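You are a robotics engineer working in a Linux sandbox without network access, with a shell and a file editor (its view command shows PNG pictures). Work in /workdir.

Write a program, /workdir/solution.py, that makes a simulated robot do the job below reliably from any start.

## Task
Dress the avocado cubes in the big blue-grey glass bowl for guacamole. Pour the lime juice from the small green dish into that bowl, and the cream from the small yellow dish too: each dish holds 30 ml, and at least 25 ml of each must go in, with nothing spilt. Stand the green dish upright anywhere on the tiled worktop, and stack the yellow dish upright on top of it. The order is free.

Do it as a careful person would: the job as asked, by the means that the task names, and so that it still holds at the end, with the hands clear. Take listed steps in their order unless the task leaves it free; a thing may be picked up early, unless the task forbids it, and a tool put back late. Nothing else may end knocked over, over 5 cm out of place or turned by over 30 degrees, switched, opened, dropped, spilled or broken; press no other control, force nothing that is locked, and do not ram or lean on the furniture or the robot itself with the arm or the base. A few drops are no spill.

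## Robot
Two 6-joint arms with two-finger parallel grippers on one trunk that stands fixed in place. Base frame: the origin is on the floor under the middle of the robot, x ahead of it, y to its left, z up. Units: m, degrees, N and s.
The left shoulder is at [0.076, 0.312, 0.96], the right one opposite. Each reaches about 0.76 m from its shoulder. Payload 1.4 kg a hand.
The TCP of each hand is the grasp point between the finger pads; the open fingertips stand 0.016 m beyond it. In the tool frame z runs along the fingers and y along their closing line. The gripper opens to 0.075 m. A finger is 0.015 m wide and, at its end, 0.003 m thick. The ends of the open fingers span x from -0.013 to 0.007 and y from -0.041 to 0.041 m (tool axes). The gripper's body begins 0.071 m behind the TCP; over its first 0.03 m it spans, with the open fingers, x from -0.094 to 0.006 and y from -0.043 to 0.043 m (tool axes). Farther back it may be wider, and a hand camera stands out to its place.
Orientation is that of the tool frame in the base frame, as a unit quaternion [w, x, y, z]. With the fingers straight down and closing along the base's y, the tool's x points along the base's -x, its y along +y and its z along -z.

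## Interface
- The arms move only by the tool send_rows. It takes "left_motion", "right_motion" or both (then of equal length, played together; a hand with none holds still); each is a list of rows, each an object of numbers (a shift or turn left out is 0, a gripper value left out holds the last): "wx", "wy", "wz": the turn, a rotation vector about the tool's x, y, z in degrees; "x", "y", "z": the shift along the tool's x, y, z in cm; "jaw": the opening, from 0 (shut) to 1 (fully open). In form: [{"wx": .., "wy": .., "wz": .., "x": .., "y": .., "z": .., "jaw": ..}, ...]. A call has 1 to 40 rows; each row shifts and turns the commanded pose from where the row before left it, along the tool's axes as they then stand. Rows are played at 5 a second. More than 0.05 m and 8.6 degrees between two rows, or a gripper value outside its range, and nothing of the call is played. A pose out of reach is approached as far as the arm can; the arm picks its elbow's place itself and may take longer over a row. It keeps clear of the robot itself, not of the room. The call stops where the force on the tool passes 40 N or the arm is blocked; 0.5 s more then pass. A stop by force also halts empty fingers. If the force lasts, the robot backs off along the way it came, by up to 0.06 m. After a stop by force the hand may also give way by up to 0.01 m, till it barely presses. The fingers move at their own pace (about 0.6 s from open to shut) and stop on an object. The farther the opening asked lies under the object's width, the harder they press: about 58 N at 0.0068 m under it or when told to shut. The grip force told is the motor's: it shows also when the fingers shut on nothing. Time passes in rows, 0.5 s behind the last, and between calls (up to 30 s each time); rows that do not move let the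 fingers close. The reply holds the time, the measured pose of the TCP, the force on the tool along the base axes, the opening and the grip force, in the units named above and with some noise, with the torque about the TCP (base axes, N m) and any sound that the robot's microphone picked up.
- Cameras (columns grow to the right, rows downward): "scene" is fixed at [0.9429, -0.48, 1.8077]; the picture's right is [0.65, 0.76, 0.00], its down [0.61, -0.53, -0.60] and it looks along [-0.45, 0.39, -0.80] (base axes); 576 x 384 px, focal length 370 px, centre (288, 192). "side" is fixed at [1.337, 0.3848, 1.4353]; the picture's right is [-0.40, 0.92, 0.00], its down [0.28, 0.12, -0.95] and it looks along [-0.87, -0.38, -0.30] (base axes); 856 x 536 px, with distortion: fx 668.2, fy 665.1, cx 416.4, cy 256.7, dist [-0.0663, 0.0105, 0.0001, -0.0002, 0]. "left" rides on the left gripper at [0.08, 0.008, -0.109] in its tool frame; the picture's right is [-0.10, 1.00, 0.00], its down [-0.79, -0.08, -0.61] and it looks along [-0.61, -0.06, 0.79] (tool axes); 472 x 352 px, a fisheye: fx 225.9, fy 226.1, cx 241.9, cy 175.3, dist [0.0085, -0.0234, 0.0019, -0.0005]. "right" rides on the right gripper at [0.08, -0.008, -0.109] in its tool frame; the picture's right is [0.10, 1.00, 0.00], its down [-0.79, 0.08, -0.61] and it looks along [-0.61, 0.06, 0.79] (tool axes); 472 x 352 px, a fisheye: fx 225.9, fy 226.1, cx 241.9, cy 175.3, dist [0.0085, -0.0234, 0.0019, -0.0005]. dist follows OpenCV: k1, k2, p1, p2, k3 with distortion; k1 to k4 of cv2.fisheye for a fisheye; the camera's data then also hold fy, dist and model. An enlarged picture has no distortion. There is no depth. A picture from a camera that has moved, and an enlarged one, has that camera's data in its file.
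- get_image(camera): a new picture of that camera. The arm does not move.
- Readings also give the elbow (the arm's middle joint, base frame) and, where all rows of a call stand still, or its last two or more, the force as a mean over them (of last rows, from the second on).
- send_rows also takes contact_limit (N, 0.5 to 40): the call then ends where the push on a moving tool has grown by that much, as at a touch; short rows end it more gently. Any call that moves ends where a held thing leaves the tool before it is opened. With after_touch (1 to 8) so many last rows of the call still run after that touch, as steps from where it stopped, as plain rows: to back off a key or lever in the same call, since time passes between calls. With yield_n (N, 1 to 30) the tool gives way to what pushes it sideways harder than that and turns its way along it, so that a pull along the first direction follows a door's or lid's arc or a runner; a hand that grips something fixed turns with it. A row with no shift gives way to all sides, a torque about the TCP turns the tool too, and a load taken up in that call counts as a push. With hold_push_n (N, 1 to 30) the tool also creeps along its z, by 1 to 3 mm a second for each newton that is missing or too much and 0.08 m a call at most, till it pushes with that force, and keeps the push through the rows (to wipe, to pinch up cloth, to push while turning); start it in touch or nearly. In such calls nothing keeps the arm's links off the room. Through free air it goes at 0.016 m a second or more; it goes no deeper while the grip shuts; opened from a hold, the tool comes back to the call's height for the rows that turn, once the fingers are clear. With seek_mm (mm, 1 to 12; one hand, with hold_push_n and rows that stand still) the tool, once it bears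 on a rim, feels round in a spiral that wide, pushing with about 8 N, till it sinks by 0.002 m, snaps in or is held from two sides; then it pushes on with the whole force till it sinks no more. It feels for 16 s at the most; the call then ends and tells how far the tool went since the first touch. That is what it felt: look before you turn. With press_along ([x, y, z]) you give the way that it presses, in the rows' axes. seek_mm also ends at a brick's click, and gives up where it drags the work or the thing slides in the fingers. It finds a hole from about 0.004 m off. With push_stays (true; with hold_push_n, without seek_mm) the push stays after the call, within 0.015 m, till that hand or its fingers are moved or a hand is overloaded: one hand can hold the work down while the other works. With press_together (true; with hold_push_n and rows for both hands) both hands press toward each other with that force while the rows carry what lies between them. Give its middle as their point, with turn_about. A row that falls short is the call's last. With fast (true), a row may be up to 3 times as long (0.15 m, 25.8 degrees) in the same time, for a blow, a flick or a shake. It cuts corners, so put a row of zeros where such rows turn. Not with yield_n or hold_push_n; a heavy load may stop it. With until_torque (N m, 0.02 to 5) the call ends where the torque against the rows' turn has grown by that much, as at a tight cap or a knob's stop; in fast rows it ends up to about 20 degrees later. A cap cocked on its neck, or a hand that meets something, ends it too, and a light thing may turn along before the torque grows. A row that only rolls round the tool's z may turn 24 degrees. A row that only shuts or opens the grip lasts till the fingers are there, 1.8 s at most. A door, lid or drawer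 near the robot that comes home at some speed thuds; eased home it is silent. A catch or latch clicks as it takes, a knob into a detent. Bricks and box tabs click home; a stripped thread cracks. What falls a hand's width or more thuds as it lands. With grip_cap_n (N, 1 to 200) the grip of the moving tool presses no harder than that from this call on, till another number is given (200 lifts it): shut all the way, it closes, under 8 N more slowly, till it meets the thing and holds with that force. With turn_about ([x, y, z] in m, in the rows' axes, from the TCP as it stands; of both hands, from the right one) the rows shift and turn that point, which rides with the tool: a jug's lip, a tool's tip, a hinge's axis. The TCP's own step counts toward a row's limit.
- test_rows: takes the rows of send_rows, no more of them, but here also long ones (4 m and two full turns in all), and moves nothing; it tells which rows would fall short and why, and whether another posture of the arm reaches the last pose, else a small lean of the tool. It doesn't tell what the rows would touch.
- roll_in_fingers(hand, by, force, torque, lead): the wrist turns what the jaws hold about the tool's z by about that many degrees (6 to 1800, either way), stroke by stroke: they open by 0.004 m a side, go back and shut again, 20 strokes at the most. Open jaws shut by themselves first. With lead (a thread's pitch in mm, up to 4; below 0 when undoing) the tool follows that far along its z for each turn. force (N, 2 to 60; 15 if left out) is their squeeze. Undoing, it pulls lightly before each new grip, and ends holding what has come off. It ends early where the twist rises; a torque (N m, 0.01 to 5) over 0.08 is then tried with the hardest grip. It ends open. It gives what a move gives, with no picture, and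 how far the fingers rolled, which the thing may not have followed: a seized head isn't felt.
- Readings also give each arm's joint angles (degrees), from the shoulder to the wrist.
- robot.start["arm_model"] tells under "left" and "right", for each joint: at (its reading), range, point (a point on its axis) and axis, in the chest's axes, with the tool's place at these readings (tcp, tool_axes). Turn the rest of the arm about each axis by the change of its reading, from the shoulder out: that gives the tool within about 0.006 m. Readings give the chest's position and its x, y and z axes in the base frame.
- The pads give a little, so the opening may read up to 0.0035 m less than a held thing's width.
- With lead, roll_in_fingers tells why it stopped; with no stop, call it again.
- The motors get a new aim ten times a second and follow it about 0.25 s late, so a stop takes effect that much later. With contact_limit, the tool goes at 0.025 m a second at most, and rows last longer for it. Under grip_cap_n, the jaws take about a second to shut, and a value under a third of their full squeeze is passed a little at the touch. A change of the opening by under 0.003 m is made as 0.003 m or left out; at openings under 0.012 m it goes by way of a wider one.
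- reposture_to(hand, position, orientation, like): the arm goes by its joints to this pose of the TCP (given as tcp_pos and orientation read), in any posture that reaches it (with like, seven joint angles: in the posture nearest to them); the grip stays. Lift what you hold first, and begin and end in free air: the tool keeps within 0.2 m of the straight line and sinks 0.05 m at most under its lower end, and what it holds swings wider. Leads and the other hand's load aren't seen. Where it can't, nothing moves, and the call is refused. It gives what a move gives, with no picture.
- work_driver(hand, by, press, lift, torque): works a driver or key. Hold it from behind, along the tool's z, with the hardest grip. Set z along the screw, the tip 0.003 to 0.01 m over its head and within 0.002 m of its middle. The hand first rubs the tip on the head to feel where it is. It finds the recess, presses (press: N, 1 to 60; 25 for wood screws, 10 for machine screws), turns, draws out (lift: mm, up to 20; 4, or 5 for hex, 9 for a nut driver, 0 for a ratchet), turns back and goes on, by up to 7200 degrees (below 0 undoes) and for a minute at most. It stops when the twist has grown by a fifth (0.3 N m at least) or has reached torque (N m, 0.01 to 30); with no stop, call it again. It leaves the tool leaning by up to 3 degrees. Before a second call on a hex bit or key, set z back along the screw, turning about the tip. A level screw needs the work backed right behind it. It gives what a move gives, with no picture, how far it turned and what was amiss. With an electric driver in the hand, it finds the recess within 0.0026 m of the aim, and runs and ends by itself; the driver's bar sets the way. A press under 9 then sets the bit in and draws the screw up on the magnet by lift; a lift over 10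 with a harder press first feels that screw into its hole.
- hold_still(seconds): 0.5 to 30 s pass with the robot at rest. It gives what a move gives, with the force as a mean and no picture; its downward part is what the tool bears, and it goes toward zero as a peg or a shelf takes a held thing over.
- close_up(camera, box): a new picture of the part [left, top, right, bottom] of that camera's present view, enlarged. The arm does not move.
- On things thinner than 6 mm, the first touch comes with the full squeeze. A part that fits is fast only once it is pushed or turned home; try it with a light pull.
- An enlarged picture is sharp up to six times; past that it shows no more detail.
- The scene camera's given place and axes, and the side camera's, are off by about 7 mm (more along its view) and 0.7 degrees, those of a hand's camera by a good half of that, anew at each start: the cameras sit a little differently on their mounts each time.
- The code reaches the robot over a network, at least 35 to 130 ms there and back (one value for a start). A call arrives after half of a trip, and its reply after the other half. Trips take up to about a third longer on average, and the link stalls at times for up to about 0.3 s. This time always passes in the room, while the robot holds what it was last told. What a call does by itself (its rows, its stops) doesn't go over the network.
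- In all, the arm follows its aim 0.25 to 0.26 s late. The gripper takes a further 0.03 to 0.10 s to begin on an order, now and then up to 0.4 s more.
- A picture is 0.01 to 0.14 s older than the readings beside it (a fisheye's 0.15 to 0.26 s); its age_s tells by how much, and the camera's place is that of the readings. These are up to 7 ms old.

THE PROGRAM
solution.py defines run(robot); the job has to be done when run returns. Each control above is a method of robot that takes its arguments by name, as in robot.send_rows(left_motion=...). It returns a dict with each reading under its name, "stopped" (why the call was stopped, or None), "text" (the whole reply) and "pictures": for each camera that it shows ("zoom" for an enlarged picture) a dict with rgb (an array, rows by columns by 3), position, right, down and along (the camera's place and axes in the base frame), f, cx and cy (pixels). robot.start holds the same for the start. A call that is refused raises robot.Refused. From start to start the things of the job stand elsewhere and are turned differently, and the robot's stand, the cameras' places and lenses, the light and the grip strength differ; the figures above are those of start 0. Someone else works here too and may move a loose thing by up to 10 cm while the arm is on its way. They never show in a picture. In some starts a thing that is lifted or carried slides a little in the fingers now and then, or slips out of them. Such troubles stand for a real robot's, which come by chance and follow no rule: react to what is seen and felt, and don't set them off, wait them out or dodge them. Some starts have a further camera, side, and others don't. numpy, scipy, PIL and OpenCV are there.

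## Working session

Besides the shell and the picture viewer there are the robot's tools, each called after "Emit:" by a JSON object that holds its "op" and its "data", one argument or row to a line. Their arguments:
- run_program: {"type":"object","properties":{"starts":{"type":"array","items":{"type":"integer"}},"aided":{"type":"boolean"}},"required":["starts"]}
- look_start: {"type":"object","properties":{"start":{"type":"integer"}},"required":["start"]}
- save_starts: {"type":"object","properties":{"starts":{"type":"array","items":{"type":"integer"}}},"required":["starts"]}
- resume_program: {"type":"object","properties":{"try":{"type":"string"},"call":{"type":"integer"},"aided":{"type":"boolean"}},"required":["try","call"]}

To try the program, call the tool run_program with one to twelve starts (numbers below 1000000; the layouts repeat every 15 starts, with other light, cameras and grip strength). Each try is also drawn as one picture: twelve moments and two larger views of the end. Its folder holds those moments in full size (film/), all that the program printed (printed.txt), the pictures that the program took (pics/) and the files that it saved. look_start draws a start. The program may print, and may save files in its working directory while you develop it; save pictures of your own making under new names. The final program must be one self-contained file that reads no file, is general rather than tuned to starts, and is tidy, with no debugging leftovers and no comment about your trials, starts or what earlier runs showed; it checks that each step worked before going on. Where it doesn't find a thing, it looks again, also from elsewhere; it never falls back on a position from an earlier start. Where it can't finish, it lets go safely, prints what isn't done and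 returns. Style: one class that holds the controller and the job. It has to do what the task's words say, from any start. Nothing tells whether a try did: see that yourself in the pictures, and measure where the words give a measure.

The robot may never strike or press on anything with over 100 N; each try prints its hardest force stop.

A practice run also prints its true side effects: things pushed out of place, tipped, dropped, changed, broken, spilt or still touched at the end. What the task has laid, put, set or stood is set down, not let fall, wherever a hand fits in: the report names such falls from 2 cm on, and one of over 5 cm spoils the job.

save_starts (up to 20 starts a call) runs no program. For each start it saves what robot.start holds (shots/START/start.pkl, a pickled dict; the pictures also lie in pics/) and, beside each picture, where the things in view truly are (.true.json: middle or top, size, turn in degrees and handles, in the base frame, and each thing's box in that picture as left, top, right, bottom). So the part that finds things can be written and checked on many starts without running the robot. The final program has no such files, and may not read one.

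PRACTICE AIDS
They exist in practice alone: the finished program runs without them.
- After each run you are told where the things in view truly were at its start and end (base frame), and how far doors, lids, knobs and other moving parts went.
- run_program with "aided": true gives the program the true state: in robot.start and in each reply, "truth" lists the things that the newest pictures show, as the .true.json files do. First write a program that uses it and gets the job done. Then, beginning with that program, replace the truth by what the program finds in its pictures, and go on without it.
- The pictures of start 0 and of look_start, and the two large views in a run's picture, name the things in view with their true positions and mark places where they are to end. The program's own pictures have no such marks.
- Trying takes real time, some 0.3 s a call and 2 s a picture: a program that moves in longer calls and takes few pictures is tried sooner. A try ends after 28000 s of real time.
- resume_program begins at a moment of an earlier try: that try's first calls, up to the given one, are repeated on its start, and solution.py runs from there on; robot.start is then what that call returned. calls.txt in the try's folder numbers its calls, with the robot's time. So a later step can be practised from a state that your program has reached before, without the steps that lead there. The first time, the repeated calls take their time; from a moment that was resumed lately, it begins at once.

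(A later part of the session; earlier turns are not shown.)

Emit:
{"op": "run_program", "data": {
  "starts": [200,201,202,203,204,205,206,207,208,209,210,211],
  "aided": false
}}

```text
start 200: the program ran to its end; ended at 183 s after 105 calls; force stops 0; side effects: none; picture: runs/020_start200/film.png
truly, at the start (base frame, m): dish of lime juice middle [0.6, -0.23, 0.933], turned 90.0 degrees; blue glass mixing bowl middle [0.543, -0.031, 0.964], turned 90.0 degrees; tiled worktop top [0.88, -0.23, 0.91], turned 90.0 degrees; dish of chopped cilantro middle [0.726, -0.286, 0.933], turned 114.0 degrees; scored avocado cube middle [0.42, 0.396, 0.955], turned 12.0 degrees; scored avocado cube middle [0.421, 0.366, 0.956], turned 12.0 degrees; scored avocado cube middle [0.443, 0.401, 0.953], turned 12.0 degrees; part-spooned avocado half middle [0.443, 0.387, 0.954], turned 12.0 degrees; scored avocado cube middle [0.411, 0.328, 0.954], turned 2.0 degrees; scored avocado cube middle [0.442, 0.369, 0.955], turned 12.0 degrees; scored avocado cube middle [0.459, 0.448, 0.952], turned -5.0 degrees; scored avocado cube middle [0.462, 0.47, 0.95], turned -5.0 degrees; scored avocado cube middle [0.407, 0.297, 0.955], turned 2.0 degrees; steel tablespoon middle [0.395, -0.047, 0.918], turned -84.0 degrees; scored avocado cube middle [0.437, 0.328, 0.952], turned 2.0 degrees; part-spooned avocado half middle [0.433, 0.313, 0.953], turned 2.0 degrees
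truly, at the end (base frame, m): dish of lime juice middle [0.61, -0.224, 0.933], turned 88.0 degrees; blue glass mixing bowl middle [0.543, -0.031, 0.964], turned 90.0 degrees; tiled worktop top [0.88, -0.23, 0.91], turned 90.0 degrees; dish of chopped cilantro middle [0.617, -0.225, 0.979], turned 117.0 degrees; scored avocado cube middle [0.42, 0.396, 0.955], turned 12.0 degrees; scored avocado cube middle [0.421, 0.366, 0.956], turned 12.0 degrees; scored avocado cube middle [0.443, 0.401, 0.953], turned 12.0 degrees; part-spooned avocado half middle [0.443, 0.387, 0.954], turned 12.0 degrees; scored avocado cube middle [0.411, 0.328, 0.954], turned 2.0 degrees; scored avocado cube middle [0.442, 0.369, 0.955], turned 12.0 degrees; scored avocado cube middle [0.459, 0.448, 0.952], turned -5.0 degrees; scored avocado cube middle [0.462, 0.47, 0.95], turned -5.0 degrees; scored avocado cube middle [0.407, 0.297, 0.955], turned 2.0 degrees; scored avocado cube middle [0.437, 0.328, 0.952], turned 2.0 degrees; part-spooned avocado half middle [0.433, 0.313, 0.953], turned 2.0 degrees; scored avocado cube middle [0.481, 0.445, 0.952], turned -5.0 degrees
Done: both dishes are poured, and the yellow one stands on the green one.

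start 201: the program ran to its end; ended at 172 s after 97 calls; force stops 0; side effects: none; picture: runs/020_start201/film.png
truly, at the start (base frame, m): dish of lime juice middle [0.6, -0.33, 0.933], turned 90.0 degrees; blue glass mixing bowl middle [0.543, -0.131, 0.964], turned 90.0 degrees; tiled worktop top [0.88, -0.33, 0.91], turned 90.0 degrees; dish of chopped cilantro middle [0.736, -0.353, 0.933], turned -40.0 degrees; steel tablespoon middle [0.395, -0.147, 0.918], turned -84.0 degrees; scored avocado cube middle [0.42, 0.296, 0.955], turned 12.0 degrees; scored avocado cube middle [0.421, 0.266, 0.956], turned 12.0 degrees; scored avocado cube middle [0.443, 0.301, 0.953], turned 12.0 degrees; scored avocado cube middle [0.459, 0.348, 0.952], turned -5.0 degrees; scored avocado cube middle [0.462, 0.37, 0.95], turned -5.0 degrees; part-spooned avocado half middle [0.443, 0.287, 0.954], turned 12.0 degrees; scored avocado cube middle [0.442, 0.269, 0.955], turned 12.0 degrees; small avocado half middle [0.482, 0.359, 0.95], turned -5.0 degrees; scored avocado cube middle [0.483, 0.371, 0.949], turned -5.0 degrees; scored avocado cube middle [0.481, 0.345, 0.952], turned -5.0 degrees; scored avocado cube middle [0.411, 0.228, 0.954], turned 2.0 degrees
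truly, at the end (base frame, m): dish of lime juice middle [0.587, -0.398, 0.933], turned 89.0 degrees; blue glass mixing bowl middle [0.543, -0.131, 0.964], turned 90.0 degrees; tiled worktop top [0.88, -0.33, 0.91], turned 90.0 degrees; dish of chopped cilantro middle [0.588, -0.398, 0.979], turned -31.0 degrees; scored avocado cube middle [0.42, 0.296, 0.955], turned 12.0 degrees; scored avocado cube middle [0.421, 0.266, 0.956], turned 12.0 degrees; scored avocado cube middle [0.443, 0.301, 0.953], turned 12.0 degrees; scored avocado cube middle [0.459, 0.348, 0.952], turned -5.0 degrees; scored avocado cube middle [0.462, 0.37, 0.95], turned -5.0 degrees; part-spooned avocado half middle [0.443, 0.287, 0.954], turned 12.0 degrees; scored avocado cube middle [0.442, 0.269, 0.955], turned 12.0 degrees; small avocado half middle [0.482, 0.359, 0.95], turned -5.0 degrees; scored avocado cube middle [0.483, 0.371, 0.949], turned -5.0 degrees; scored avocado cube middle [0.481, 0.345, 0.952], turned -5.0 degrees; scored avocado cube middle [0.411, 0.228, 0.954], turned 2.0 degrees; scored avocado cube middle [0.504, 0.369, 0.951], turned -5.0 degrees
Done: both dishes are poured, and the yellow one stands on the green one.

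start 202: the program ran to its end; ended at 203 s after 114 calls; force stops 0; side effects: none; picture: runs/020_start202/film.png
truly, at the start (base frame, m): dish of lime juice middle [0.586, -0.392, 0.933], turned -92.0 degrees; blue glass mixing bowl middle [0.543, -0.131, 0.964], turned 90.0 degrees; tiled worktop top [0.88, -0.33, 0.91], turned 90.0 degrees; dish of chopped cilantro middle [0.729, -0.376, 0.933], turned -34.0 degrees; steel tablespoon middle [0.395, -0.147, 0.918], turned -84.0 degrees; scored avocado cube middle [0.42, 0.296, 0.955], turned 12.0 degrees; scored avocado cube middle [0.421, 0.266, 0.956], turned 12.0 degrees; scored avocado cube middle [0.443, 0.301, 0.953], turned 12.0 degrees; scored avocado cube middle [0.459, 0.348, 0.952], turned -5.0 degrees; scored avocado cube middle [0.462, 0.37, 0.95], turned -5.0 degrees; part-spooned avocado half middle [0.443, 0.287, 0.954], turned 12.0 degrees; scored avocado cube middle [0.442, 0.269, 0.955], turned 12.0 degrees; small avocado half middle [0.482, 0.359, 0.95], turned -5.0 degrees; scored avocado cube middle [0.483, 0.371, 0.949], turned -5.0 degrees; scored avocado cube middle [0.481, 0.345, 0.952], turned -5.0 degrees; scored avocado cube middle [0.411, 0.228, 0.954], turned 2.0 degrees
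truly, at the end (base frame, m): dish of lime juice middle [0.543, -0.433, 0.933], turned -105.0 degrees; blue glass mixing bowl middle [0.543, -0.131, 0.964], turned 90.0 degrees; tiled worktop top [0.88, -0.33, 0.91], turned 90.0 degrees; dish of chopped cilantro middle [0.544, -0.433, 0.979], turned -10.0 degrees; scored avocado cube middle [0.42, 0.296, 0.955], turned 12.0 degrees; scored avocado cube middle [0.421, 0.266, 0.956], turned 12.0 degrees; scored avocado cube middle [0.443, 0.301, 0.953], turned 12.0 degrees; scored avocado cube middle [0.459, 0.348, 0.952], turned -5.0 degrees; scored avocado cube middle [0.462, 0.37, 0.95], turned -5.0 degrees; part-spooned avocado half middle [0.443, 0.287, 0.954], turned 12.0 degrees; scored avocado cube middle [0.442, 0.269, 0.955], turned 12.0 degrees; small avocado half middle [0.482, 0.359, 0.95], turned -5.0 degrees; scored avocado cube middle [0.483, 0.371, 0.949], turned -5.0 degrees; scored avocado cube middle [0.481, 0.345, 0.952], turned -5.0 degrees; scored avocado cube middle [0.411, 0.228, 0.954], turned 2.0 degrees; scored avocado cube middle [0.504, 0.369, 0.951], turned -5.0 degrees
Setback: the green dish is not in the fingers
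Done: both dishes are poured, and the yellow one stands on the green one.

start 203: the program ran to its end; ended at 178 s after 105 calls; force stops 0; side effects: none; picture: runs/020_start203/film.png
truly, at the start (base frame, m): dish of lime juice middle [0.59, -0.212, 0.933], turned 176.0 degrees; blue glass mixing bowl middle [0.543, -0.031, 0.964], turned 90.0 degrees; tiled worktop top [0.88, -0.23, 0.91], turned 90.0 degrees; dish of chopped cilantro middle [0.728, -0.33, 0.933], turned 162.0 degrees; scored avocado cube middle [0.42, 0.396, 0.955], turned 12.0 degrees; scored avocado cube middle [0.421, 0.366, 0.956], turned 12.0 degrees; scored avocado cube middle [0.443, 0.401, 0.953], turned 12.0 degrees; part-spooned avocado half middle [0.443, 0.387, 0.954], turned 12.0 degrees; scored avocado cube middle [0.411, 0.328, 0.954], turned 2.0 degrees; scored avocado cube middle [0.442, 0.369, 0.955], turned 12.0 degrees; steel tablespoon middle [0.395, -0.047, 0.918], turned -84.0 degrees; scored avocado cube middle [0.459, 0.448, 0.952], turned -5.0 degrees; scored avocado cube middle [0.462, 0.47, 0.95], turned -5.0 degrees; scored avocado cube middle [0.407, 0.297, 0.955], turned 2.0 degrees; scored avocado cube middle [0.437, 0.328, 0.952], turned 2.0 degrees; scored avocado cube middle [0.481, 0.445, 0.952], turned -5.0 degrees
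truly, at the end (base frame, m): dish of lime juice middle [0.579, -0.251, 0.933], turned 176.0 degrees; blue glass mixing bowl middle [0.543, -0.031, 0.964], turned 90.0 degrees; tiled worktop top [0.88, -0.23, 0.91], turned 90.0 degrees; dish of chopped cilantro middle [0.581, -0.252, 0.979], turned 169.0 degrees; scored avocado cube middle [0.42, 0.396, 0.955], turned 12.0 degrees; scored avocado cube middle [0.421, 0.366, 0.956], turned 12.0 degrees; scored avocado cube middle [0.443, 0.401, 0.953], turned 12.0 degrees; part-spooned avocado half middle [0.443, 0.387, 0.954], turned 12.0 degrees; scored avocado cube middle [0.411, 0.328, 0.954], turned 2.0 degrees; scored avocado cube middle [0.442, 0.369, 0.955], turned 12.0 degrees; scored avocado cube middle [0.459, 0.448, 0.952], turned -5.0 degrees; scored avocado cube middle [0.462, 0.47, 0.95], turned -5.0 degrees; scored avocado cube middle [0.407, 0.297, 0.955], turned 2.0 degrees; scored avocado cube middle [0.437, 0.328, 0.952], turned 2.0 degrees; scored avocado cube middle [0.481, 0.445, 0.952], turned -5.0 degrees; part-spooned avocado half middle [0.433, 0.313, 0.953], turned 2.0 degrees
Done: both dishes are poured, and the yellow one stands on the green one.

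start 204: the program ran to its end; ended at 171 s after 98 calls; force stops 0; side effects: none; picture: runs/020_start204/film.png
truly, at the start (base frame, m): dish of lime juice middle [0.628, -0.33, 0.933], turned 178.0 degrees; blue glass mixing bowl middle [0.543, -0.131, 0.964], turned 90.0 degrees; tiled worktop top [0.88, -0.33, 0.91], turned 90.0 degrees; dish of chopped cilantro middle [0.646, -0.442, 0.933], turned 77.0 degrees; steel tablespoon middle [0.395, -0.147, 0.918], turned -84.0 degrees; avocado cube middle [0.493, -0.162, 0.928], turned 97.0 degrees; avocado cube middle [0.513, -0.166, 0.923], turned 88.0 degrees; avocado cube middle [0.53, -0.185, 0.923], turned 87.0 degrees; scored avocado cube middle [0.462, 0.37, 0.95], turned -5.0 degrees; scored avocado cube middle [0.42, 0.296, 0.955], turned 12.0 degrees; scored avocado cube middle [0.459, 0.348, 0.952], turned -5.0 degrees; avocado cube middle [0.525, -0.152, 0.935], turned 115.0 degrees; avocado cube middle [0.514, -0.133, 0.936], turned 93.0 degrees; scored avocado cube middle [0.443, 0.301, 0.953], turned 12.0 degrees; scored avocado cube middle [0.421, 0.266, 0.956], turned 12.0 degrees; avocado cube middle [0.554, -0.198, 0.935], turned 92.0 degrees
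truly, at the end (base frame, m): dish of lime juice middle [0.6, -0.325, 0.933], turned -154.0 degrees; blue glass mixing bowl middle [0.543, -0.131, 0.964], turned 90.0 degrees; tiled worktop top [0.88, -0.33, 0.91], turned 90.0 degrees; dish of chopped cilantro middle [0.602, -0.324, 0.979], turned 76.0 degrees; scored avocado cube middle [0.462, 0.37, 0.95], turned -5.0 degrees; scored avocado cube middle [0.42, 0.296, 0.955], turned 12.0 degrees; scored avocado cube middle [0.459, 0.348, 0.952], turned -5.0 degrees; steel tablespoon middle [0.395, -0.147, 0.918], turned -84.0 degrees; scored avocado cube middle [0.443, 0.301, 0.953], turned 12.0 degrees; scored avocado cube middle [0.421, 0.266, 0.956], turned 12.0 degrees; scored avocado cube middle [0.483, 0.371, 0.949], turned -5.0 degrees; small avocado half middle [0.482, 0.359, 0.95], turned -5.0 degrees; scored avocado cube middle [0.481, 0.345, 0.952], turned -5.0 degrees; part-spooned avocado half middle [0.443, 0.287, 0.954], turned 12.0 degrees; scored avocado cube middle [0.442, 0.269, 0.955], turned 12.0 degrees; avocado cube middle [0.497, -0.163, 0.926], turned 95.0 degrees
Done: both dishes are poured, and the yellow one stands on the green one.

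start 205: the program ran to its end; ended at 181 s after 98 calls; force stops 0; side effects: none; picture: runs/020_start205/film.png
truly, at the start (base frame, m): dish of lime juice middle [0.6, -0.23, 0.933], turned 90.0 degrees; blue glass mixing bowl middle [0.543, -0.031, 0.964], turned 90.0 degrees; tiled worktop top [0.88, -0.23, 0.91], turned 90.0 degrees; dish of chopped cilantro middle [0.671, -0.345, 0.933], turned 17.0 degrees; scored avocado cube middle [0.42, 0.396, 0.955], turned 12.0 degrees; scored avocado cube middle [0.421, 0.366, 0.956], turned 12.0 degrees; scored avocado cube middle [0.443, 0.401, 0.953], turned 12.0 degrees; steel tablespoon middle [0.395, -0.047, 0.918], turned -84.0 degrees; part-spooned avocado half middle [0.443, 0.387, 0.954], turned 12.0 degrees; scored avocado cube middle [0.459, 0.448, 0.952], turned -5.0 degrees; scored avocado cube middle [0.442, 0.369, 0.955], turned 12.0 degrees; scored avocado cube middle [0.411, 0.328, 0.954], turned 2.0 degrees; scored avocado cube middle [0.462, 0.47, 0.95], turned -5.0 degrees; avocado cube middle [0.53, -0.085, 0.923], turned 87.0 degrees; scored avocado cube middle [0.407, 0.297, 0.955], turned 2.0 degrees; avocado cube middle [0.554, -0.098, 0.935], turned 92.0 degrees
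truly, at the end (base frame, m): dish of lime juice middle [0.561, -0.242, 0.933], turned 91.0 degrees; blue glass mixing bowl middle [0.543, -0.031, 0.964], turned 90.0 degrees; tiled worktop top [0.88, -0.23, 0.91], turned 90.0 degrees; dish of chopped cilantro middle [0.563, -0.242, 0.979], turned 26.0 degrees; scored avocado cube middle [0.42, 0.396, 0.955], turned 12.0 degrees; scored avocado cube middle [0.421, 0.366, 0.956], turned 12.0 degrees; scored avocado cube middle [0.443, 0.401, 0.953], turned 12.0 degrees; part-spooned avocado half middle [0.443, 0.387, 0.954], turned 12.0 degrees; scored avocado cube middle [0.459, 0.448, 0.952], turned -5.0 degrees; scored avocado cube middle [0.442, 0.369, 0.955], turned 12.0 degrees; scored avocado cube middle [0.411, 0.328, 0.954], turned 2.0 degrees; scored avocado cube middle [0.462, 0.47, 0.95], turned -5.0 degrees; scored avocado cube middle [0.407, 0.297, 0.955], turned 2.0 degrees; scored avocado cube middle [0.481, 0.445, 0.952], turned -5.0 degrees; small avocado half middle [0.482, 0.459, 0.95], turned -5.0 degrees; scored avocado cube middle [0.437, 0.328, 0.952], turned 2.0 degrees
Done: both dishes are poured, and the yellow one stands on the green one.

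start 206: the program ran to its end; ended at 197 s after 113 calls; force stops 0; side effects: none; picture: runs/020_start206/film.png
truly, at the start (base frame, m): dish of lime juice middle [0.6, -0.23, 0.933], turned 90.0 degrees; blue glass mixing bowl middle [0.543, -0.031, 0.964], turned 90.0 degrees; tiled worktop top [0.88, -0.23, 0.91], turned 90.0 degrees; dish of chopped cilantro middle [0.661, -0.338, 0.933], turned -176.0 degrees; scored avocado cube middle [0.42, 0.396, 0.955], turned 12.0 degrees; scored avocado cube middle [0.421, 0.366, 0.956], turned 12.0 degrees; scored avocado cube middle [0.443, 0.401, 0.953], turned 12.0 degrees; part-spooned avocado half middle [0.443, 0.387, 0.954], turned 12.0 degrees; scored avocado cube middle [0.411, 0.328, 0.954], turned 2.0 degrees; scored avocado cube middle [0.442, 0.369, 0.955], turned 12.0 degrees; scored avocado cube middle [0.459, 0.448, 0.952], turned -5.0 degrees; steel tablespoon middle [0.395, -0.047, 0.918], turned -84.0 degrees; scored avocado cube middle [0.462, 0.47, 0.95], turned -5.0 degrees; scored avocado cube middle [0.407, 0.297, 0.955], turned 2.0 degrees; scored avocado cube middle [0.437, 0.328, 0.952], turned 2.0 degrees; avocado cube middle [0.53, -0.085, 0.923], turned 87.0 degrees
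truly, at the end (base frame, m): dish of lime juice middle [0.566, -0.243, 0.933], turned 89.0 degrees; blue glass mixing bowl middle [0.543, -0.031, 0.964], turned 90.0 degrees; tiled worktop top [0.88, -0.23, 0.91], turned 90.0 degrees; dish of chopped cilantro middle [0.565, -0.246, 0.979], turned -179.0 degrees; scored avocado cube middle [0.42, 0.396, 0.955], turned 12.0 degrees; scored avocado cube middle [0.421, 0.366, 0.956], turned 12.0 degrees; scored avocado cube middle [0.443, 0.401, 0.953], turned 12.0 degrees; part-spooned avocado half middle [0.443, 0.387, 0.954], turned 12.0 degrees; scored avocado cube middle [0.411, 0.328, 0.954], turned 2.0 degrees; scored avocado cube middle [0.442, 0.369, 0.955], turned 12.0 degrees; scored avocado cube middle [0.459, 0.448, 0.952], turned -5.0 degrees; scored avocado cube middle [0.462, 0.47, 0.95], turned -5.0 degrees; scored avocado cube middle [0.407, 0.297, 0.955], turned 2.0 degrees; scored avocado cube middle [0.437, 0.328, 0.952], turned 2.0 degrees; part-spooned avocado half middle [0.433, 0.313, 0.953], turned 2.0 degrees; scored avocado cube middle [0.481, 0.445, 0.952], turned -5.0 degrees
Setback: the green dish is not in the fingers
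Done: both dishes are poured, and the yellow one stands on the green one.

start 207: the program ran to its end; ended at 188 s after 112 calls; force stops 0; side effects: none; picture: runs/020_start207/film.png
truly, at the start (base frame, m): dish of lime juice middle [0.633, -0.329, 0.933], turned -1.0 degrees; blue glass mixing bowl middle [0.543, -0.131, 0.964], turned 90.0 degrees; tiled worktop top [0.88, -0.33, 0.91], turned 90.0 degrees; dish of chopped cilantro middle [0.712, -0.441, 0.933], turned -100.0 degrees; steel tablespoon middle [0.395, -0.147, 0.918], turned -84.0 degrees; scored avocado cube middle [0.42, 0.296, 0.955], turned 12.0 degrees; scored avocado cube middle [0.421, 0.266, 0.956], turned 12.0 degrees; scored avocado cube middle [0.443, 0.301, 0.953], turned 12.0 degrees; scored avocado cube middle [0.459, 0.348, 0.952], turned -5.0 degrees; scored avocado cube middle [0.462, 0.37, 0.95], turned -5.0 degrees; part-spooned avocado half middle [0.443, 0.287, 0.954], turned 12.0 degrees; scored avocado cube middle [0.442, 0.269, 0.955], turned 12.0 degrees; small avocado half middle [0.482, 0.359, 0.95], turned -5.0 degrees; scored avocado cube middle [0.483, 0.371, 0.949], turned -5.0 degrees; scored avocado cube middle [0.481, 0.345, 0.952], turned -5.0 degrees; scored avocado cube middle [0.411, 0.228, 0.954], turned 2.0 degrees
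truly, at the end (base frame, m): dish of lime juice middle [0.602, -0.352, 0.933], turned -5.0 degrees; blue glass mixing bowl middle [0.543, -0.131, 0.964], turned 90.0 degrees; tiled worktop top [0.88, -0.33, 0.91], turned 90.0 degrees; dish of chopped cilantro middle [0.601, -0.351, 0.979], turned -86.0 degrees; scored avocado cube middle [0.42, 0.296, 0.955], turned 12.0 degrees; scored avocado cube middle [0.421, 0.266, 0.956], turned 12.0 degrees; scored avocado cube middle [0.443, 0.301, 0.953], turned 12.0 degrees; scored avocado cube middle [0.459, 0.348, 0.952], turned -5.0 degrees; scored avocado cube middle [0.462, 0.37, 0.95], turned -5.0 degrees; part-spooned avocado half middle [0.443, 0.287, 0.954], turned 12.0 degrees; scored avocado cube middle [0.442, 0.269, 0.955], turned 12.0 degrees; small avocado half middle [0.482, 0.359, 0.95], turned -5.0 degrees; scored avocado cube middle [0.483, 0.371, 0.949], turned -5.0 degrees; scored avocado cube middle [0.481, 0.345, 0.952], turned -5.0 degrees; scored avocado cube middle [0.411, 0.228, 0.954], turned 2.0 degrees; scored avocado cube middle [0.504, 0.369, 0.951], turned -5.0 degrees
Done: both dishes are poured, and the yellow one stands on the green one.

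start 208: the program ran to its end; ended at 171 s after 100 calls; force stops 0; side effects: none; picture: runs/020_start208/film.png
truly, at the start (base frame, m): dish of lime juice middle [0.55, -0.38, 0.933], turned 90.0 degrees; blue glass mixing bowl middle [0.493, -0.181, 0.964], turned 90.0 degrees; tiled worktop top [0.83, -0.38, 0.91], turned 90.0 degrees; dish of chopped cilantro middle [0.681, -0.434, 0.933], turned 139.0 degrees; scored avocado cube middle [0.37, 0.246, 0.955], turned 12.0 degrees; scored avocado cube middle [0.371, 0.216, 0.956], turned 12.0 degrees; scored avocado cube middle [0.393, 0.251, 0.953], turned 12.0 degrees; scored avocado cube middle [0.409, 0.298, 0.952], turned -5.0 degrees; scored avocado cube middle [0.412, 0.32, 0.95], turned -5.0 degrees; part-spooned avocado half middle [0.393, 0.237, 0.954], turned 12.0 degrees; scored avocado cube middle [0.392, 0.219, 0.955], turned 12.0 degrees; scored avocado cube middle [0.431, 0.295, 0.952], turned -5.0 degrees; small avocado half middle [0.432, 0.309, 0.95], turned -5.0 degrees; scored avocado cube middle [0.433, 0.321, 0.949], turned -5.0 degrees; scored avocado cube middle [0.361, 0.178, 0.954], turned 2.0 degrees; scored avocado cube middle [0.453, 0.299, 0.952], turned -5.0 degrees
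truly, at the end (base frame, m): dish of lime juice middle [0.537, -0.401, 0.933], turned 86.0 degrees; blue glass mixing bowl middle [0.493, -0.181, 0.964], turned 90.0 degrees; tiled worktop top [0.83, -0.38, 0.91], turned 90.0 degrees; dish of chopped cilantro middle [0.538, -0.401, 0.979], turned 138.0 degrees; scored avocado cube middle [0.37, 0.246, 0.955], turned 12.0 degrees; scored avocado cube middle [0.371, 0.216, 0.956], turned 12.0 degrees; scored avocado cube middle [0.393, 0.251, 0.953], turned 12.0 degrees; scored avocado cube middle [0.409, 0.298, 0.952], turned -5.0 degrees; scored avocado cube middle [0.412, 0.32, 0.95], turned -5.0 degrees; part-spooned avocado half middle [0.393, 0.237, 0.954], turned 12.0 degrees; scored avocado cube middle [0.392, 0.219, 0.955], turned 12.0 degrees; scored avocado cube middle [0.431, 0.295, 0.952], turned -5.0 degrees; small avocado half middle [0.432, 0.309, 0.95], turned -5.0 degrees; scored avocado cube middle [0.433, 0.321, 0.949], turned -5.0 degrees; scored avocado cube middle [0.361, 0.178, 0.954], turned 2.0 degrees; scored avocado cube middle [0.453, 0.299, 0.952], turned -5.0 degrees
Done: both dishes are poured, and the yellow one stands on the green one.

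start 209: the program ran to its end; ended at 175 s after 105 calls; force stops 0; side effects: none; picture: runs/020_start209/film.png
truly, at the start (base frame, m): dish of lime juice middle [0.6, -0.23, 0.933], turned 90.0 degrees; blue glass mixing bowl middle [0.543, -0.031, 0.964], turned 90.0 degrees; dish of chopped cilantro middle [0.581, -0.351, 0.933], turned 172.0 degrees; scored avocado cube middle [0.42, 0.396, 0.955], turned 12.0 degrees; scored avocado cube middle [0.421, 0.366, 0.956], turned 12.0 degrees; scored avocado cube middle [0.443, 0.401, 0.953], turned 12.0 degrees; part-spooned avocado half middle [0.443, 0.387, 0.954], turned 12.0 degrees; scored avocado cube middle [0.411, 0.328, 0.954], turned 2.0 degrees; scored avocado cube middle [0.442, 0.369, 0.955], turned 12.0 degrees; scored avocado cube middle [0.459, 0.448, 0.952], turned -5.0 degrees; steel tablespoon middle [0.395, -0.047, 0.918], turned -84.0 degrees; scored avocado cube middle [0.462, 0.47, 0.95], turned -5.0 degrees; scored avocado cube middle [0.407, 0.297, 0.955], turned 2.0 degrees; scored avocado cube middle [0.437, 0.328, 0.952], turned 2.0 degrees; scored avocado cube middle [0.481, 0.445, 0.952], turned -5.0 degrees; avocado cube middle [0.53, -0.085, 0.923], turned 87.0 degrees
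truly, at the end (base frame, m): dish of lime juice middle [0.615, -0.219, 0.933], turned 110.0 degrees; blue glass mixing bowl middle [0.543, -0.031, 0.964], turned 90.0 degrees; tiled worktop top [0.88, -0.23, 0.91], turned 90.0 degrees; dish of chopped cilantro middle [0.612, -0.223, 0.979], turned 172.0 degrees; scored avocado cube middle [0.42, 0.396, 0.955], turned 12.0 degrees; scored avocado cube middle [0.421, 0.366, 0.956], turned 12.0 degrees; scored avocado cube middle [0.443, 0.401, 0.953], turned 12.0 degrees; part-spooned avocado half middle [0.443, 0.387, 0.954], turned 12.0 degrees; scored avocado cube middle [0.411, 0.328, 0.954], turned 2.0 degrees; scored avocado cube middle [0.442, 0.369, 0.955], turned 12.0 degrees; scored avocado cube middle [0.459, 0.448, 0.952], turned -5.0 degrees; scored avocado cube middle [0.462, 0.47, 0.95], turned -5.0 degrees; scored avocado cube middle [0.407, 0.297, 0.955], turned 2.0 degrees; scored avocado cube middle [0.437, 0.328, 0.952], turned 2.0 degrees; scored avocado cube middle [0.481, 0.445, 0.952], turned -5.0 degrees; part-spooned avocado half middle [0.433, 0.313, 0.953], turned 2.0 degrees
Done: both dishes are poured, and the yellow one stands on the green one.

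start 210: the program ran to its end; ended at 169 s after 96 calls; force stops 0; side effects: none; picture: runs/020_start210/film.png
truly, at the start (base frame, m): dish of lime juice middle [0.581, -0.25, 0.933], turned -173.0 degrees; blue glass mixing bowl middle [0.543, -0.031, 0.964], turned 90.0 degrees; tiled worktop top [0.88, -0.23, 0.91], turned 90.0 degrees; dish of chopped cilantro middle [0.691, -0.345, 0.933], turned -95.0 degrees; scored avocado cube middle [0.42, 0.396, 0.955], turned 12.0 degrees; scored avocado cube middle [0.421, 0.366, 0.956], turned 12.0 degrees; steel tablespoon middle [0.395, -0.047, 0.918], turned -84.0 degrees; scored avocado cube middle [0.443, 0.401, 0.953], turned 12.0 degrees; part-spooned avocado half middle [0.443, 0.387, 0.954], turned 12.0 degrees; scored avocado cube middle [0.459, 0.448, 0.952], turned -5.0 degrees; scored avocado cube middle [0.442, 0.369, 0.955], turned 12.0 degrees; scored avocado cube middle [0.411, 0.328, 0.954], turned 2.0 degrees; scored avocado cube middle [0.462, 0.47, 0.95], turned -5.0 degrees; avocado cube middle [0.53, -0.085, 0.923], turned 87.0 degrees; scored avocado cube middle [0.407, 0.297, 0.955], turned 2.0 degrees; avocado cube middle [0.554, -0.098, 0.935], turned 92.0 degrees
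truly, at the end (base frame, m): dish of lime juice middle [0.58, -0.247, 0.933], turned -175.0 degrees; blue glass mixing bowl middle [0.543, -0.031, 0.964], turned 90.0 degrees; tiled worktop top [0.88, -0.23, 0.91], turned 90.0 degrees; dish of chopped cilantro middle [0.578, -0.246, 0.979], turned -89.0 degrees; scored avocado cube middle [0.42, 0.396, 0.955], turned 12.0 degrees; scored avocado cube middle [0.421, 0.366, 0.956], turned 12.0 degrees; scored avocado cube middle [0.443, 0.401, 0.953], turned 12.0 degrees; part-spooned avocado half middle [0.443, 0.387, 0.954], turned 12.0 degrees; scored avocado cube middle [0.459, 0.448, 0.952], turned -5.0 degrees; scored avocado cube middle [0.442, 0.369, 0.955], turned 12.0 degrees; scored avocado cube middle [0.411, 0.328, 0.954], turned 2.0 degrees; scored avocado cube middle [0.462, 0.47, 0.95], turned -5.0 degrees; scored avocado cube middle [0.407, 0.297, 0.955], turned 2.0 degrees; scored avocado cube middle [0.481, 0.445, 0.952], turned -5.0 degrees; scored avocado cube middle [0.437, 0.328, 0.952], turned 2.0 degrees; small avocado half middle [0.482, 0.459, 0.95], turned -5.0 degrees
Done: both dishes are poured, and the yellow one stands on the green one.

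start 211: the program ran to its end; ended at 239 s after 144 calls; force stops 0; side effects: none; picture: runs/020_start211/film.png
truly, at the start (base frame, m): dish of lime juice middle [0.6, -0.23, 0.933], turned 90.0 degrees; blue glass mixing bowl middle [0.543, -0.031, 0.964], turned 90.0 degrees; tiled worktop top [0.88, -0.23, 0.91], turned 90.0 degrees; dish of chopped cilantro middle [0.601, -0.342, 0.933], turned -87.0 degrees; scored avocado cube middle [0.42, 0.396, 0.955], turned 12.0 degrees; scored avocado cube middle [0.421, 0.366, 0.956], turned 12.0 degrees; scored avocado cube middle [0.443, 0.401, 0.953], turned 12.0 degrees; part-spooned avocado half middle [0.443, 0.387, 0.954], turned 12.0 degrees; scored avocado cube middle [0.411, 0.328, 0.954], turned 2.0 degrees; scored avocado cube middle [0.442, 0.369, 0.955], turned 12.0 degrees; scored avocado cube middle [0.459, 0.448, 0.952], turned -5.0 degrees; steel tablespoon middle [0.395, -0.047, 0.918], turned -84.0 degrees; scored avocado cube middle [0.462, 0.47, 0.95], turned -5.0 degrees; scored avocado cube middle [0.407, 0.297, 0.955], turned 2.0 degrees; scored avocado cube middle [0.437, 0.328, 0.952], turned 2.0 degrees; avocado cube middle [0.53, -0.085, 0.923], turned 87.0 degrees
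truly, at the end (base frame, m): dish of lime juice middle [0.546, -0.226, 0.933], turned 98.0 degrees; blue glass mixing bowl middle [0.539, -0.031, 0.964], turned 86.0 degrees; tiled worktop top [0.88, -0.23, 0.91], turned 90.0 degrees; dish of chopped cilantro middle [0.548, -0.226, 0.979], turned -89.0 degrees; scored avocado cube middle [0.42, 0.396, 0.955], turned 12.0 degrees; scored avocado cube middle [0.421, 0.366, 0.956], turned 12.0 degrees; scored avocado cube middle [0.443, 0.401, 0.953], turned 12.0 degrees; part-spooned avocado half middle [0.443, 0.387, 0.954], turned 12.0 degrees; scored avocado cube middle [0.411, 0.328, 0.954], turned 2.0 degrees; scored avocado cube middle [0.442, 0.369, 0.955], turned 12.0 degrees; scored avocado cube middle [0.459, 0.448, 0.952], turned -5.0 degrees; scored avocado cube middle [0.462, 0.47, 0.95], turned -5.0 degrees; scored avocado cube middle [0.407, 0.297, 0.955], turned 2.0 degrees; scored avocado cube middle [0.437, 0.328, 0.952], turned 2.0 degrees; scored avocado cube middle [0.481, 0.445, 0.952], turned -5.0 degrees; small avocado half middle [0.482, 0.459, 0.95], turned -5.0 degrees
Setback: the green dish is not in the fingers
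Setback: the yellow dish is not in the fingers
Done: both dishes are poured, and the yellow one stands on the green one.
```

View /workdir/runs/020_start211/film.png

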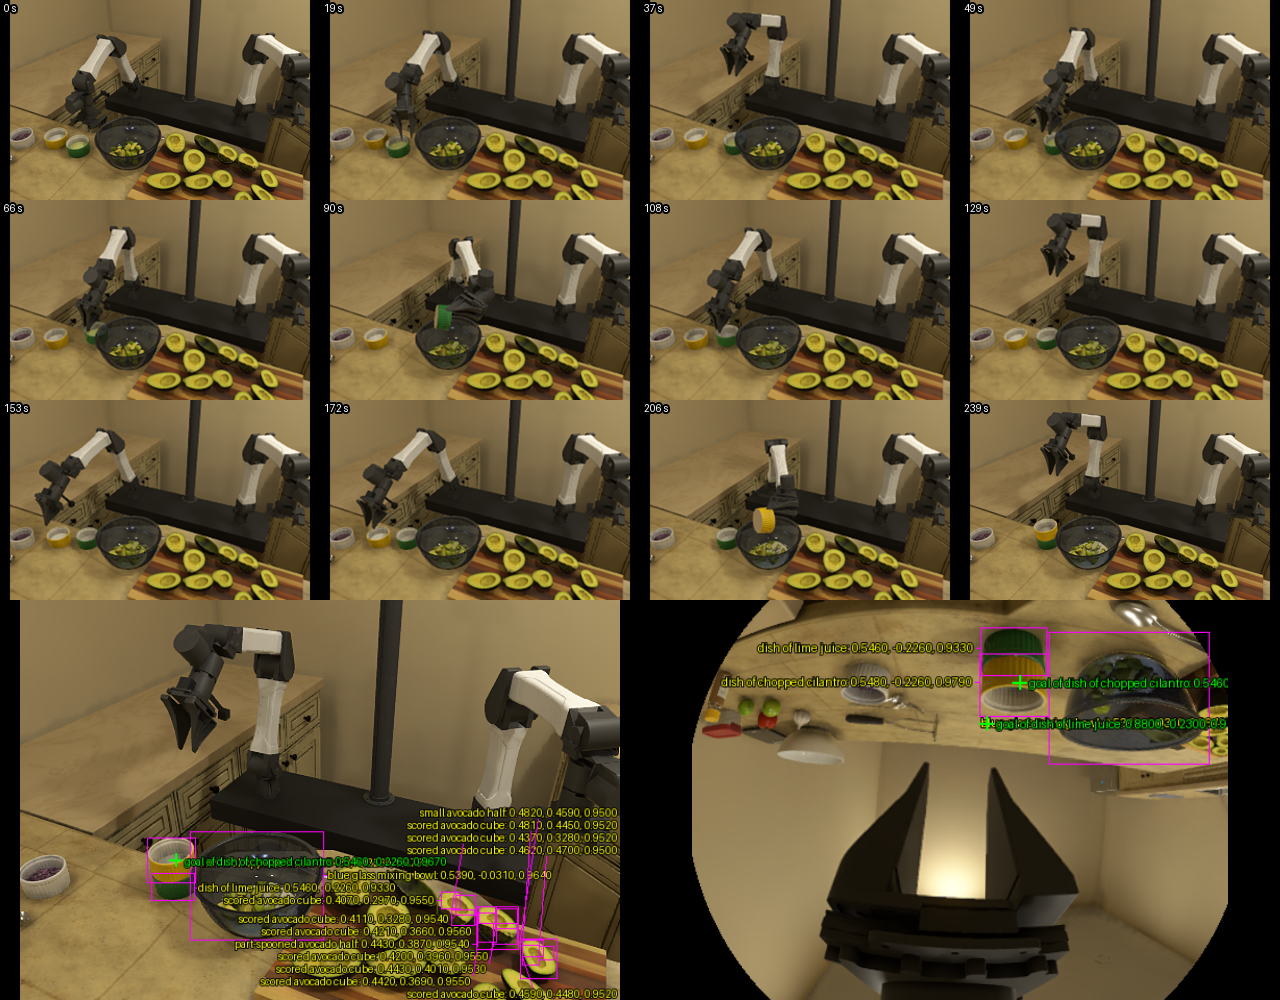

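```bash
cd /workdir && ls runs/020_start211 runs/020_start211/film && ls runs/020_start211/pics | head -80 && cut -c1-170 runs/020_start211/calls.txt | head -150
```

```text
runs/020_start211:
calls.txt
film
film.png
pics
printed.txt
solution.py

runs/020_start211/film:
00_0s.png
01_19s.png
02_37s.png
03_49s.png
04_66s.png
05_90s.png
06_108s.png
07_129s.png
08_153s.png
09_172s.png
10_206s.png
11_239s.png
000_left.json
000_left.png
000_right.json
000_right.png
000_scene.json
000_scene.png
000_side.json
000_side.png
005_right.json
005_right.png
008_right.json
008_right.png
013_right.json
013_right.png
017_right.json
017_right.png
020_right.json
020_right.png
025_right.json
025_right.png
033_right.json
033_right.png
038_right.json
038_right.png
042_right.json
042_right.png
048_right.json
048_right.png
053_right.json
053_right.png
058_right.json
058_right.png
062_right.json
062_right.png
071_right.json
071_right.png
077_right.json
077_right.png
083_right.json
083_right.png
096_right.json
096_right.png
100_right.json
100_right.png
105_right.json
105_right.png
109_right.json
109_right.png
115_right.json
115_right.png
125_right.json
125_right.png
129_right.json
129_right.png
134_right.json
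134_right.png
137_right.json
137_right.png
142_right.json
142_right.png
145_right.json
145_right.png
153_right.json
153_right.png
158_right.json
158_right.png
162_right.json
162_right.png
174_right.json
174_right.png
1 2.0 s send_rows
2 4.2 s send_rows
3 5.2 s hold_still
4 5.3 s get_image
5 6.8 s send_rows
6 7.8 s hold_still
7 7.8 s get_image
8 12.9 s send_rows
9 13.8 s send_rows
10 14.9 s hold_still
11 14.9 s get_image
12 17.7 s send_rows
13 18.7 s hold_still
14 18.7 s get_image
15 21.5 s send_rows
16 22.6 s hold_still
17 22.6 s get_image
18 25.7 s send_rows
19 27.8 s send_rows
20 28.9 s hold_still
21 28.9 s get_image
22 32.3 s send_rows
23 33.0 s send_rows
24 34.8 s send_rows
25 37.5 s send_rows
26 38.5 s hold_still
27 38.5 s get_image
28 43.5 s send_rows
29 44.4 s send_rows
30 45.5 s hold_still
31 45.5 s get_image
32 48.7 s send_rows
33 49.7 s hold_still
34 49.7 s get_image
35 52.3 s send_rows
36 53.3 s send_rows
37 54.2 s send_rows
38 55.2 s hold_still
39 55.3 s get_image
40 58.2 s send_rows
41 59.2 s send_rows
42 60.2 s hold_still
43 60.2 s get_image
44 63.5 s send_rows
45 65.7 s send_rows
46 66.7 s hold_still
47 66.7 s get_image
48 72.7 s send_rows
49 73.7 s hold_still
50 73.8 s get_image
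51 76.0 s send_rows
52 76.9 s send_rows
53 83.1 s send_rows
54 84.1 s send_rows
55 89.6 s hold_still
56 90.6 s hold_still
57 90.7 s get_image
58 97.2 s send_rows
59 101.6 s send_rows
60 102.6 s hold_still
61 102.7 s get_image
62 106.4 s send_rows
63 107.4 s send_rows
64 108.3 s send_rows
65 109.4 s hold_still
66 109.4 s get_image
67 113.1 s send_rows
68 113.8 s send_rows
69 114.6 s send_rows
70 115.4 s send_rows
71 116.5 s send_rows
72 117.3 s send_rows
73 119.0 s send_rows
74 121.2 s send_rows
75 123.6 s send_rows
76 124.6 s hold_still
77 124.7 s get_image
78 128.7 s send_rows
79 129.7 s hold_still
80 129.7 s get_image
81 135.7 s send_rows
82 136.7 s send_rows
83 137.7 s hold_still
84 137.7 s get_image
85 140.7 s send_rows
86 141.7 s send_rows
87 142.7 s hold_still
88 142.8 s get_image
89 145.4 s send_rows
90 146.3 s send_rows
91 147.3 s send_rows
92 148.3 s hold_still
93 148.4 s get_image
94 151.0 s send_rows
95 153.2 s send_rows
96 154.0 s send_rows
97 155.7 s send_rows
98 157.7 s send_rows
99 160.5 s send_rows
100 161.6 s hold_still
101 161.6 s get_image
102 167.3 s send_rows
103 168.2 s send_rows
104 169.2 s hold_still
105 169.3 s get_image
106 172.1 s send_rows
107 173.1 s send_rows
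108 174.1 s hold_still
109 174.2 s get_image
110 176.9 s send_rows
111 177.9 s hold_still
112 178.0 s get_image
113 180.7 s send_rows
114 182.9 s send_rows
115 183.9 s hold_still
116 184.0 s get_image
117 190.4 s send_rows
118 191.5 s hold_still
119 191.5 s get_image
120 193.5 s send_rows
121 199.6 s send_rows
122 200.6 s send_rows
123 206.1 s hold_still
124 207.2 s hold_still
125 207.2 s get_image
126 213.8 s send_rows
127 217.8 s send_rows
128 218.9 s hold_still
129 218.9 s get_image
130 222.5 s send_rows
131 223.5 s send_rows
132 224.5 s hold_still
133 224.6 s get_image
134 227.8 s send_rows
135 228.6 s send_rows
136 229.3 s send_rows
137 230.1 s send_rows
138 231.2 s send_rows
139 232.0 s send_rows
140 233.7 s send_rows
141 235.9 s send_rows
142 238.1 s send_rows
143 239.1 s hold_still
144 239.2 s get_image
```

```bash
cd /workdir && python - <<'E'
from PIL import Image, ImageDraw
import numpy as np, glob
d='runs/020_start211/'
fs=sorted(glob.glob(d+'film/*.png'))
im0=Image.open(fs[0]); print(im0.size)
W,H=im0.size
box=(int(.05*W),int(.5*H),int(.55*W),int(.9*H))
ims=[Image.open(f).convert('RGB').crop(box) for f in fs[:9]]
w,h=ims[0].size; s=1.5 if w<330 else 1
w,h=int(w*s),int(h*s)
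out=Image.new('RGB',(3*w,3*h))
for i,(im,f) in enumerate(zip(ims,fs)):
    im=im.resize((w,h),Image.LANCZOS); ImageDraw.Draw(im).text((4,4),f.split('/')[-1],fill='white'); out.paste(im,(i%3*w,i//3*h))
out.save('view/a.png'); print(out.size)
ps=sorted(glob.glob(d+'pics/*_right.png'))[4:16]
out=Image.new('RGB',(4*354,3*264))
for i,f in enumerate(ps):
    im=Image.open(f).convert('RGB').resize((354,264)); ImageDraw.Draw(im).text((4,4),f.split('/')[-1],fill='white'); out.paste(im,(i%4*354,i//4*264))
out.save('view/b.png')
E
```

```text
(640, 400)
(1440, 720)
```

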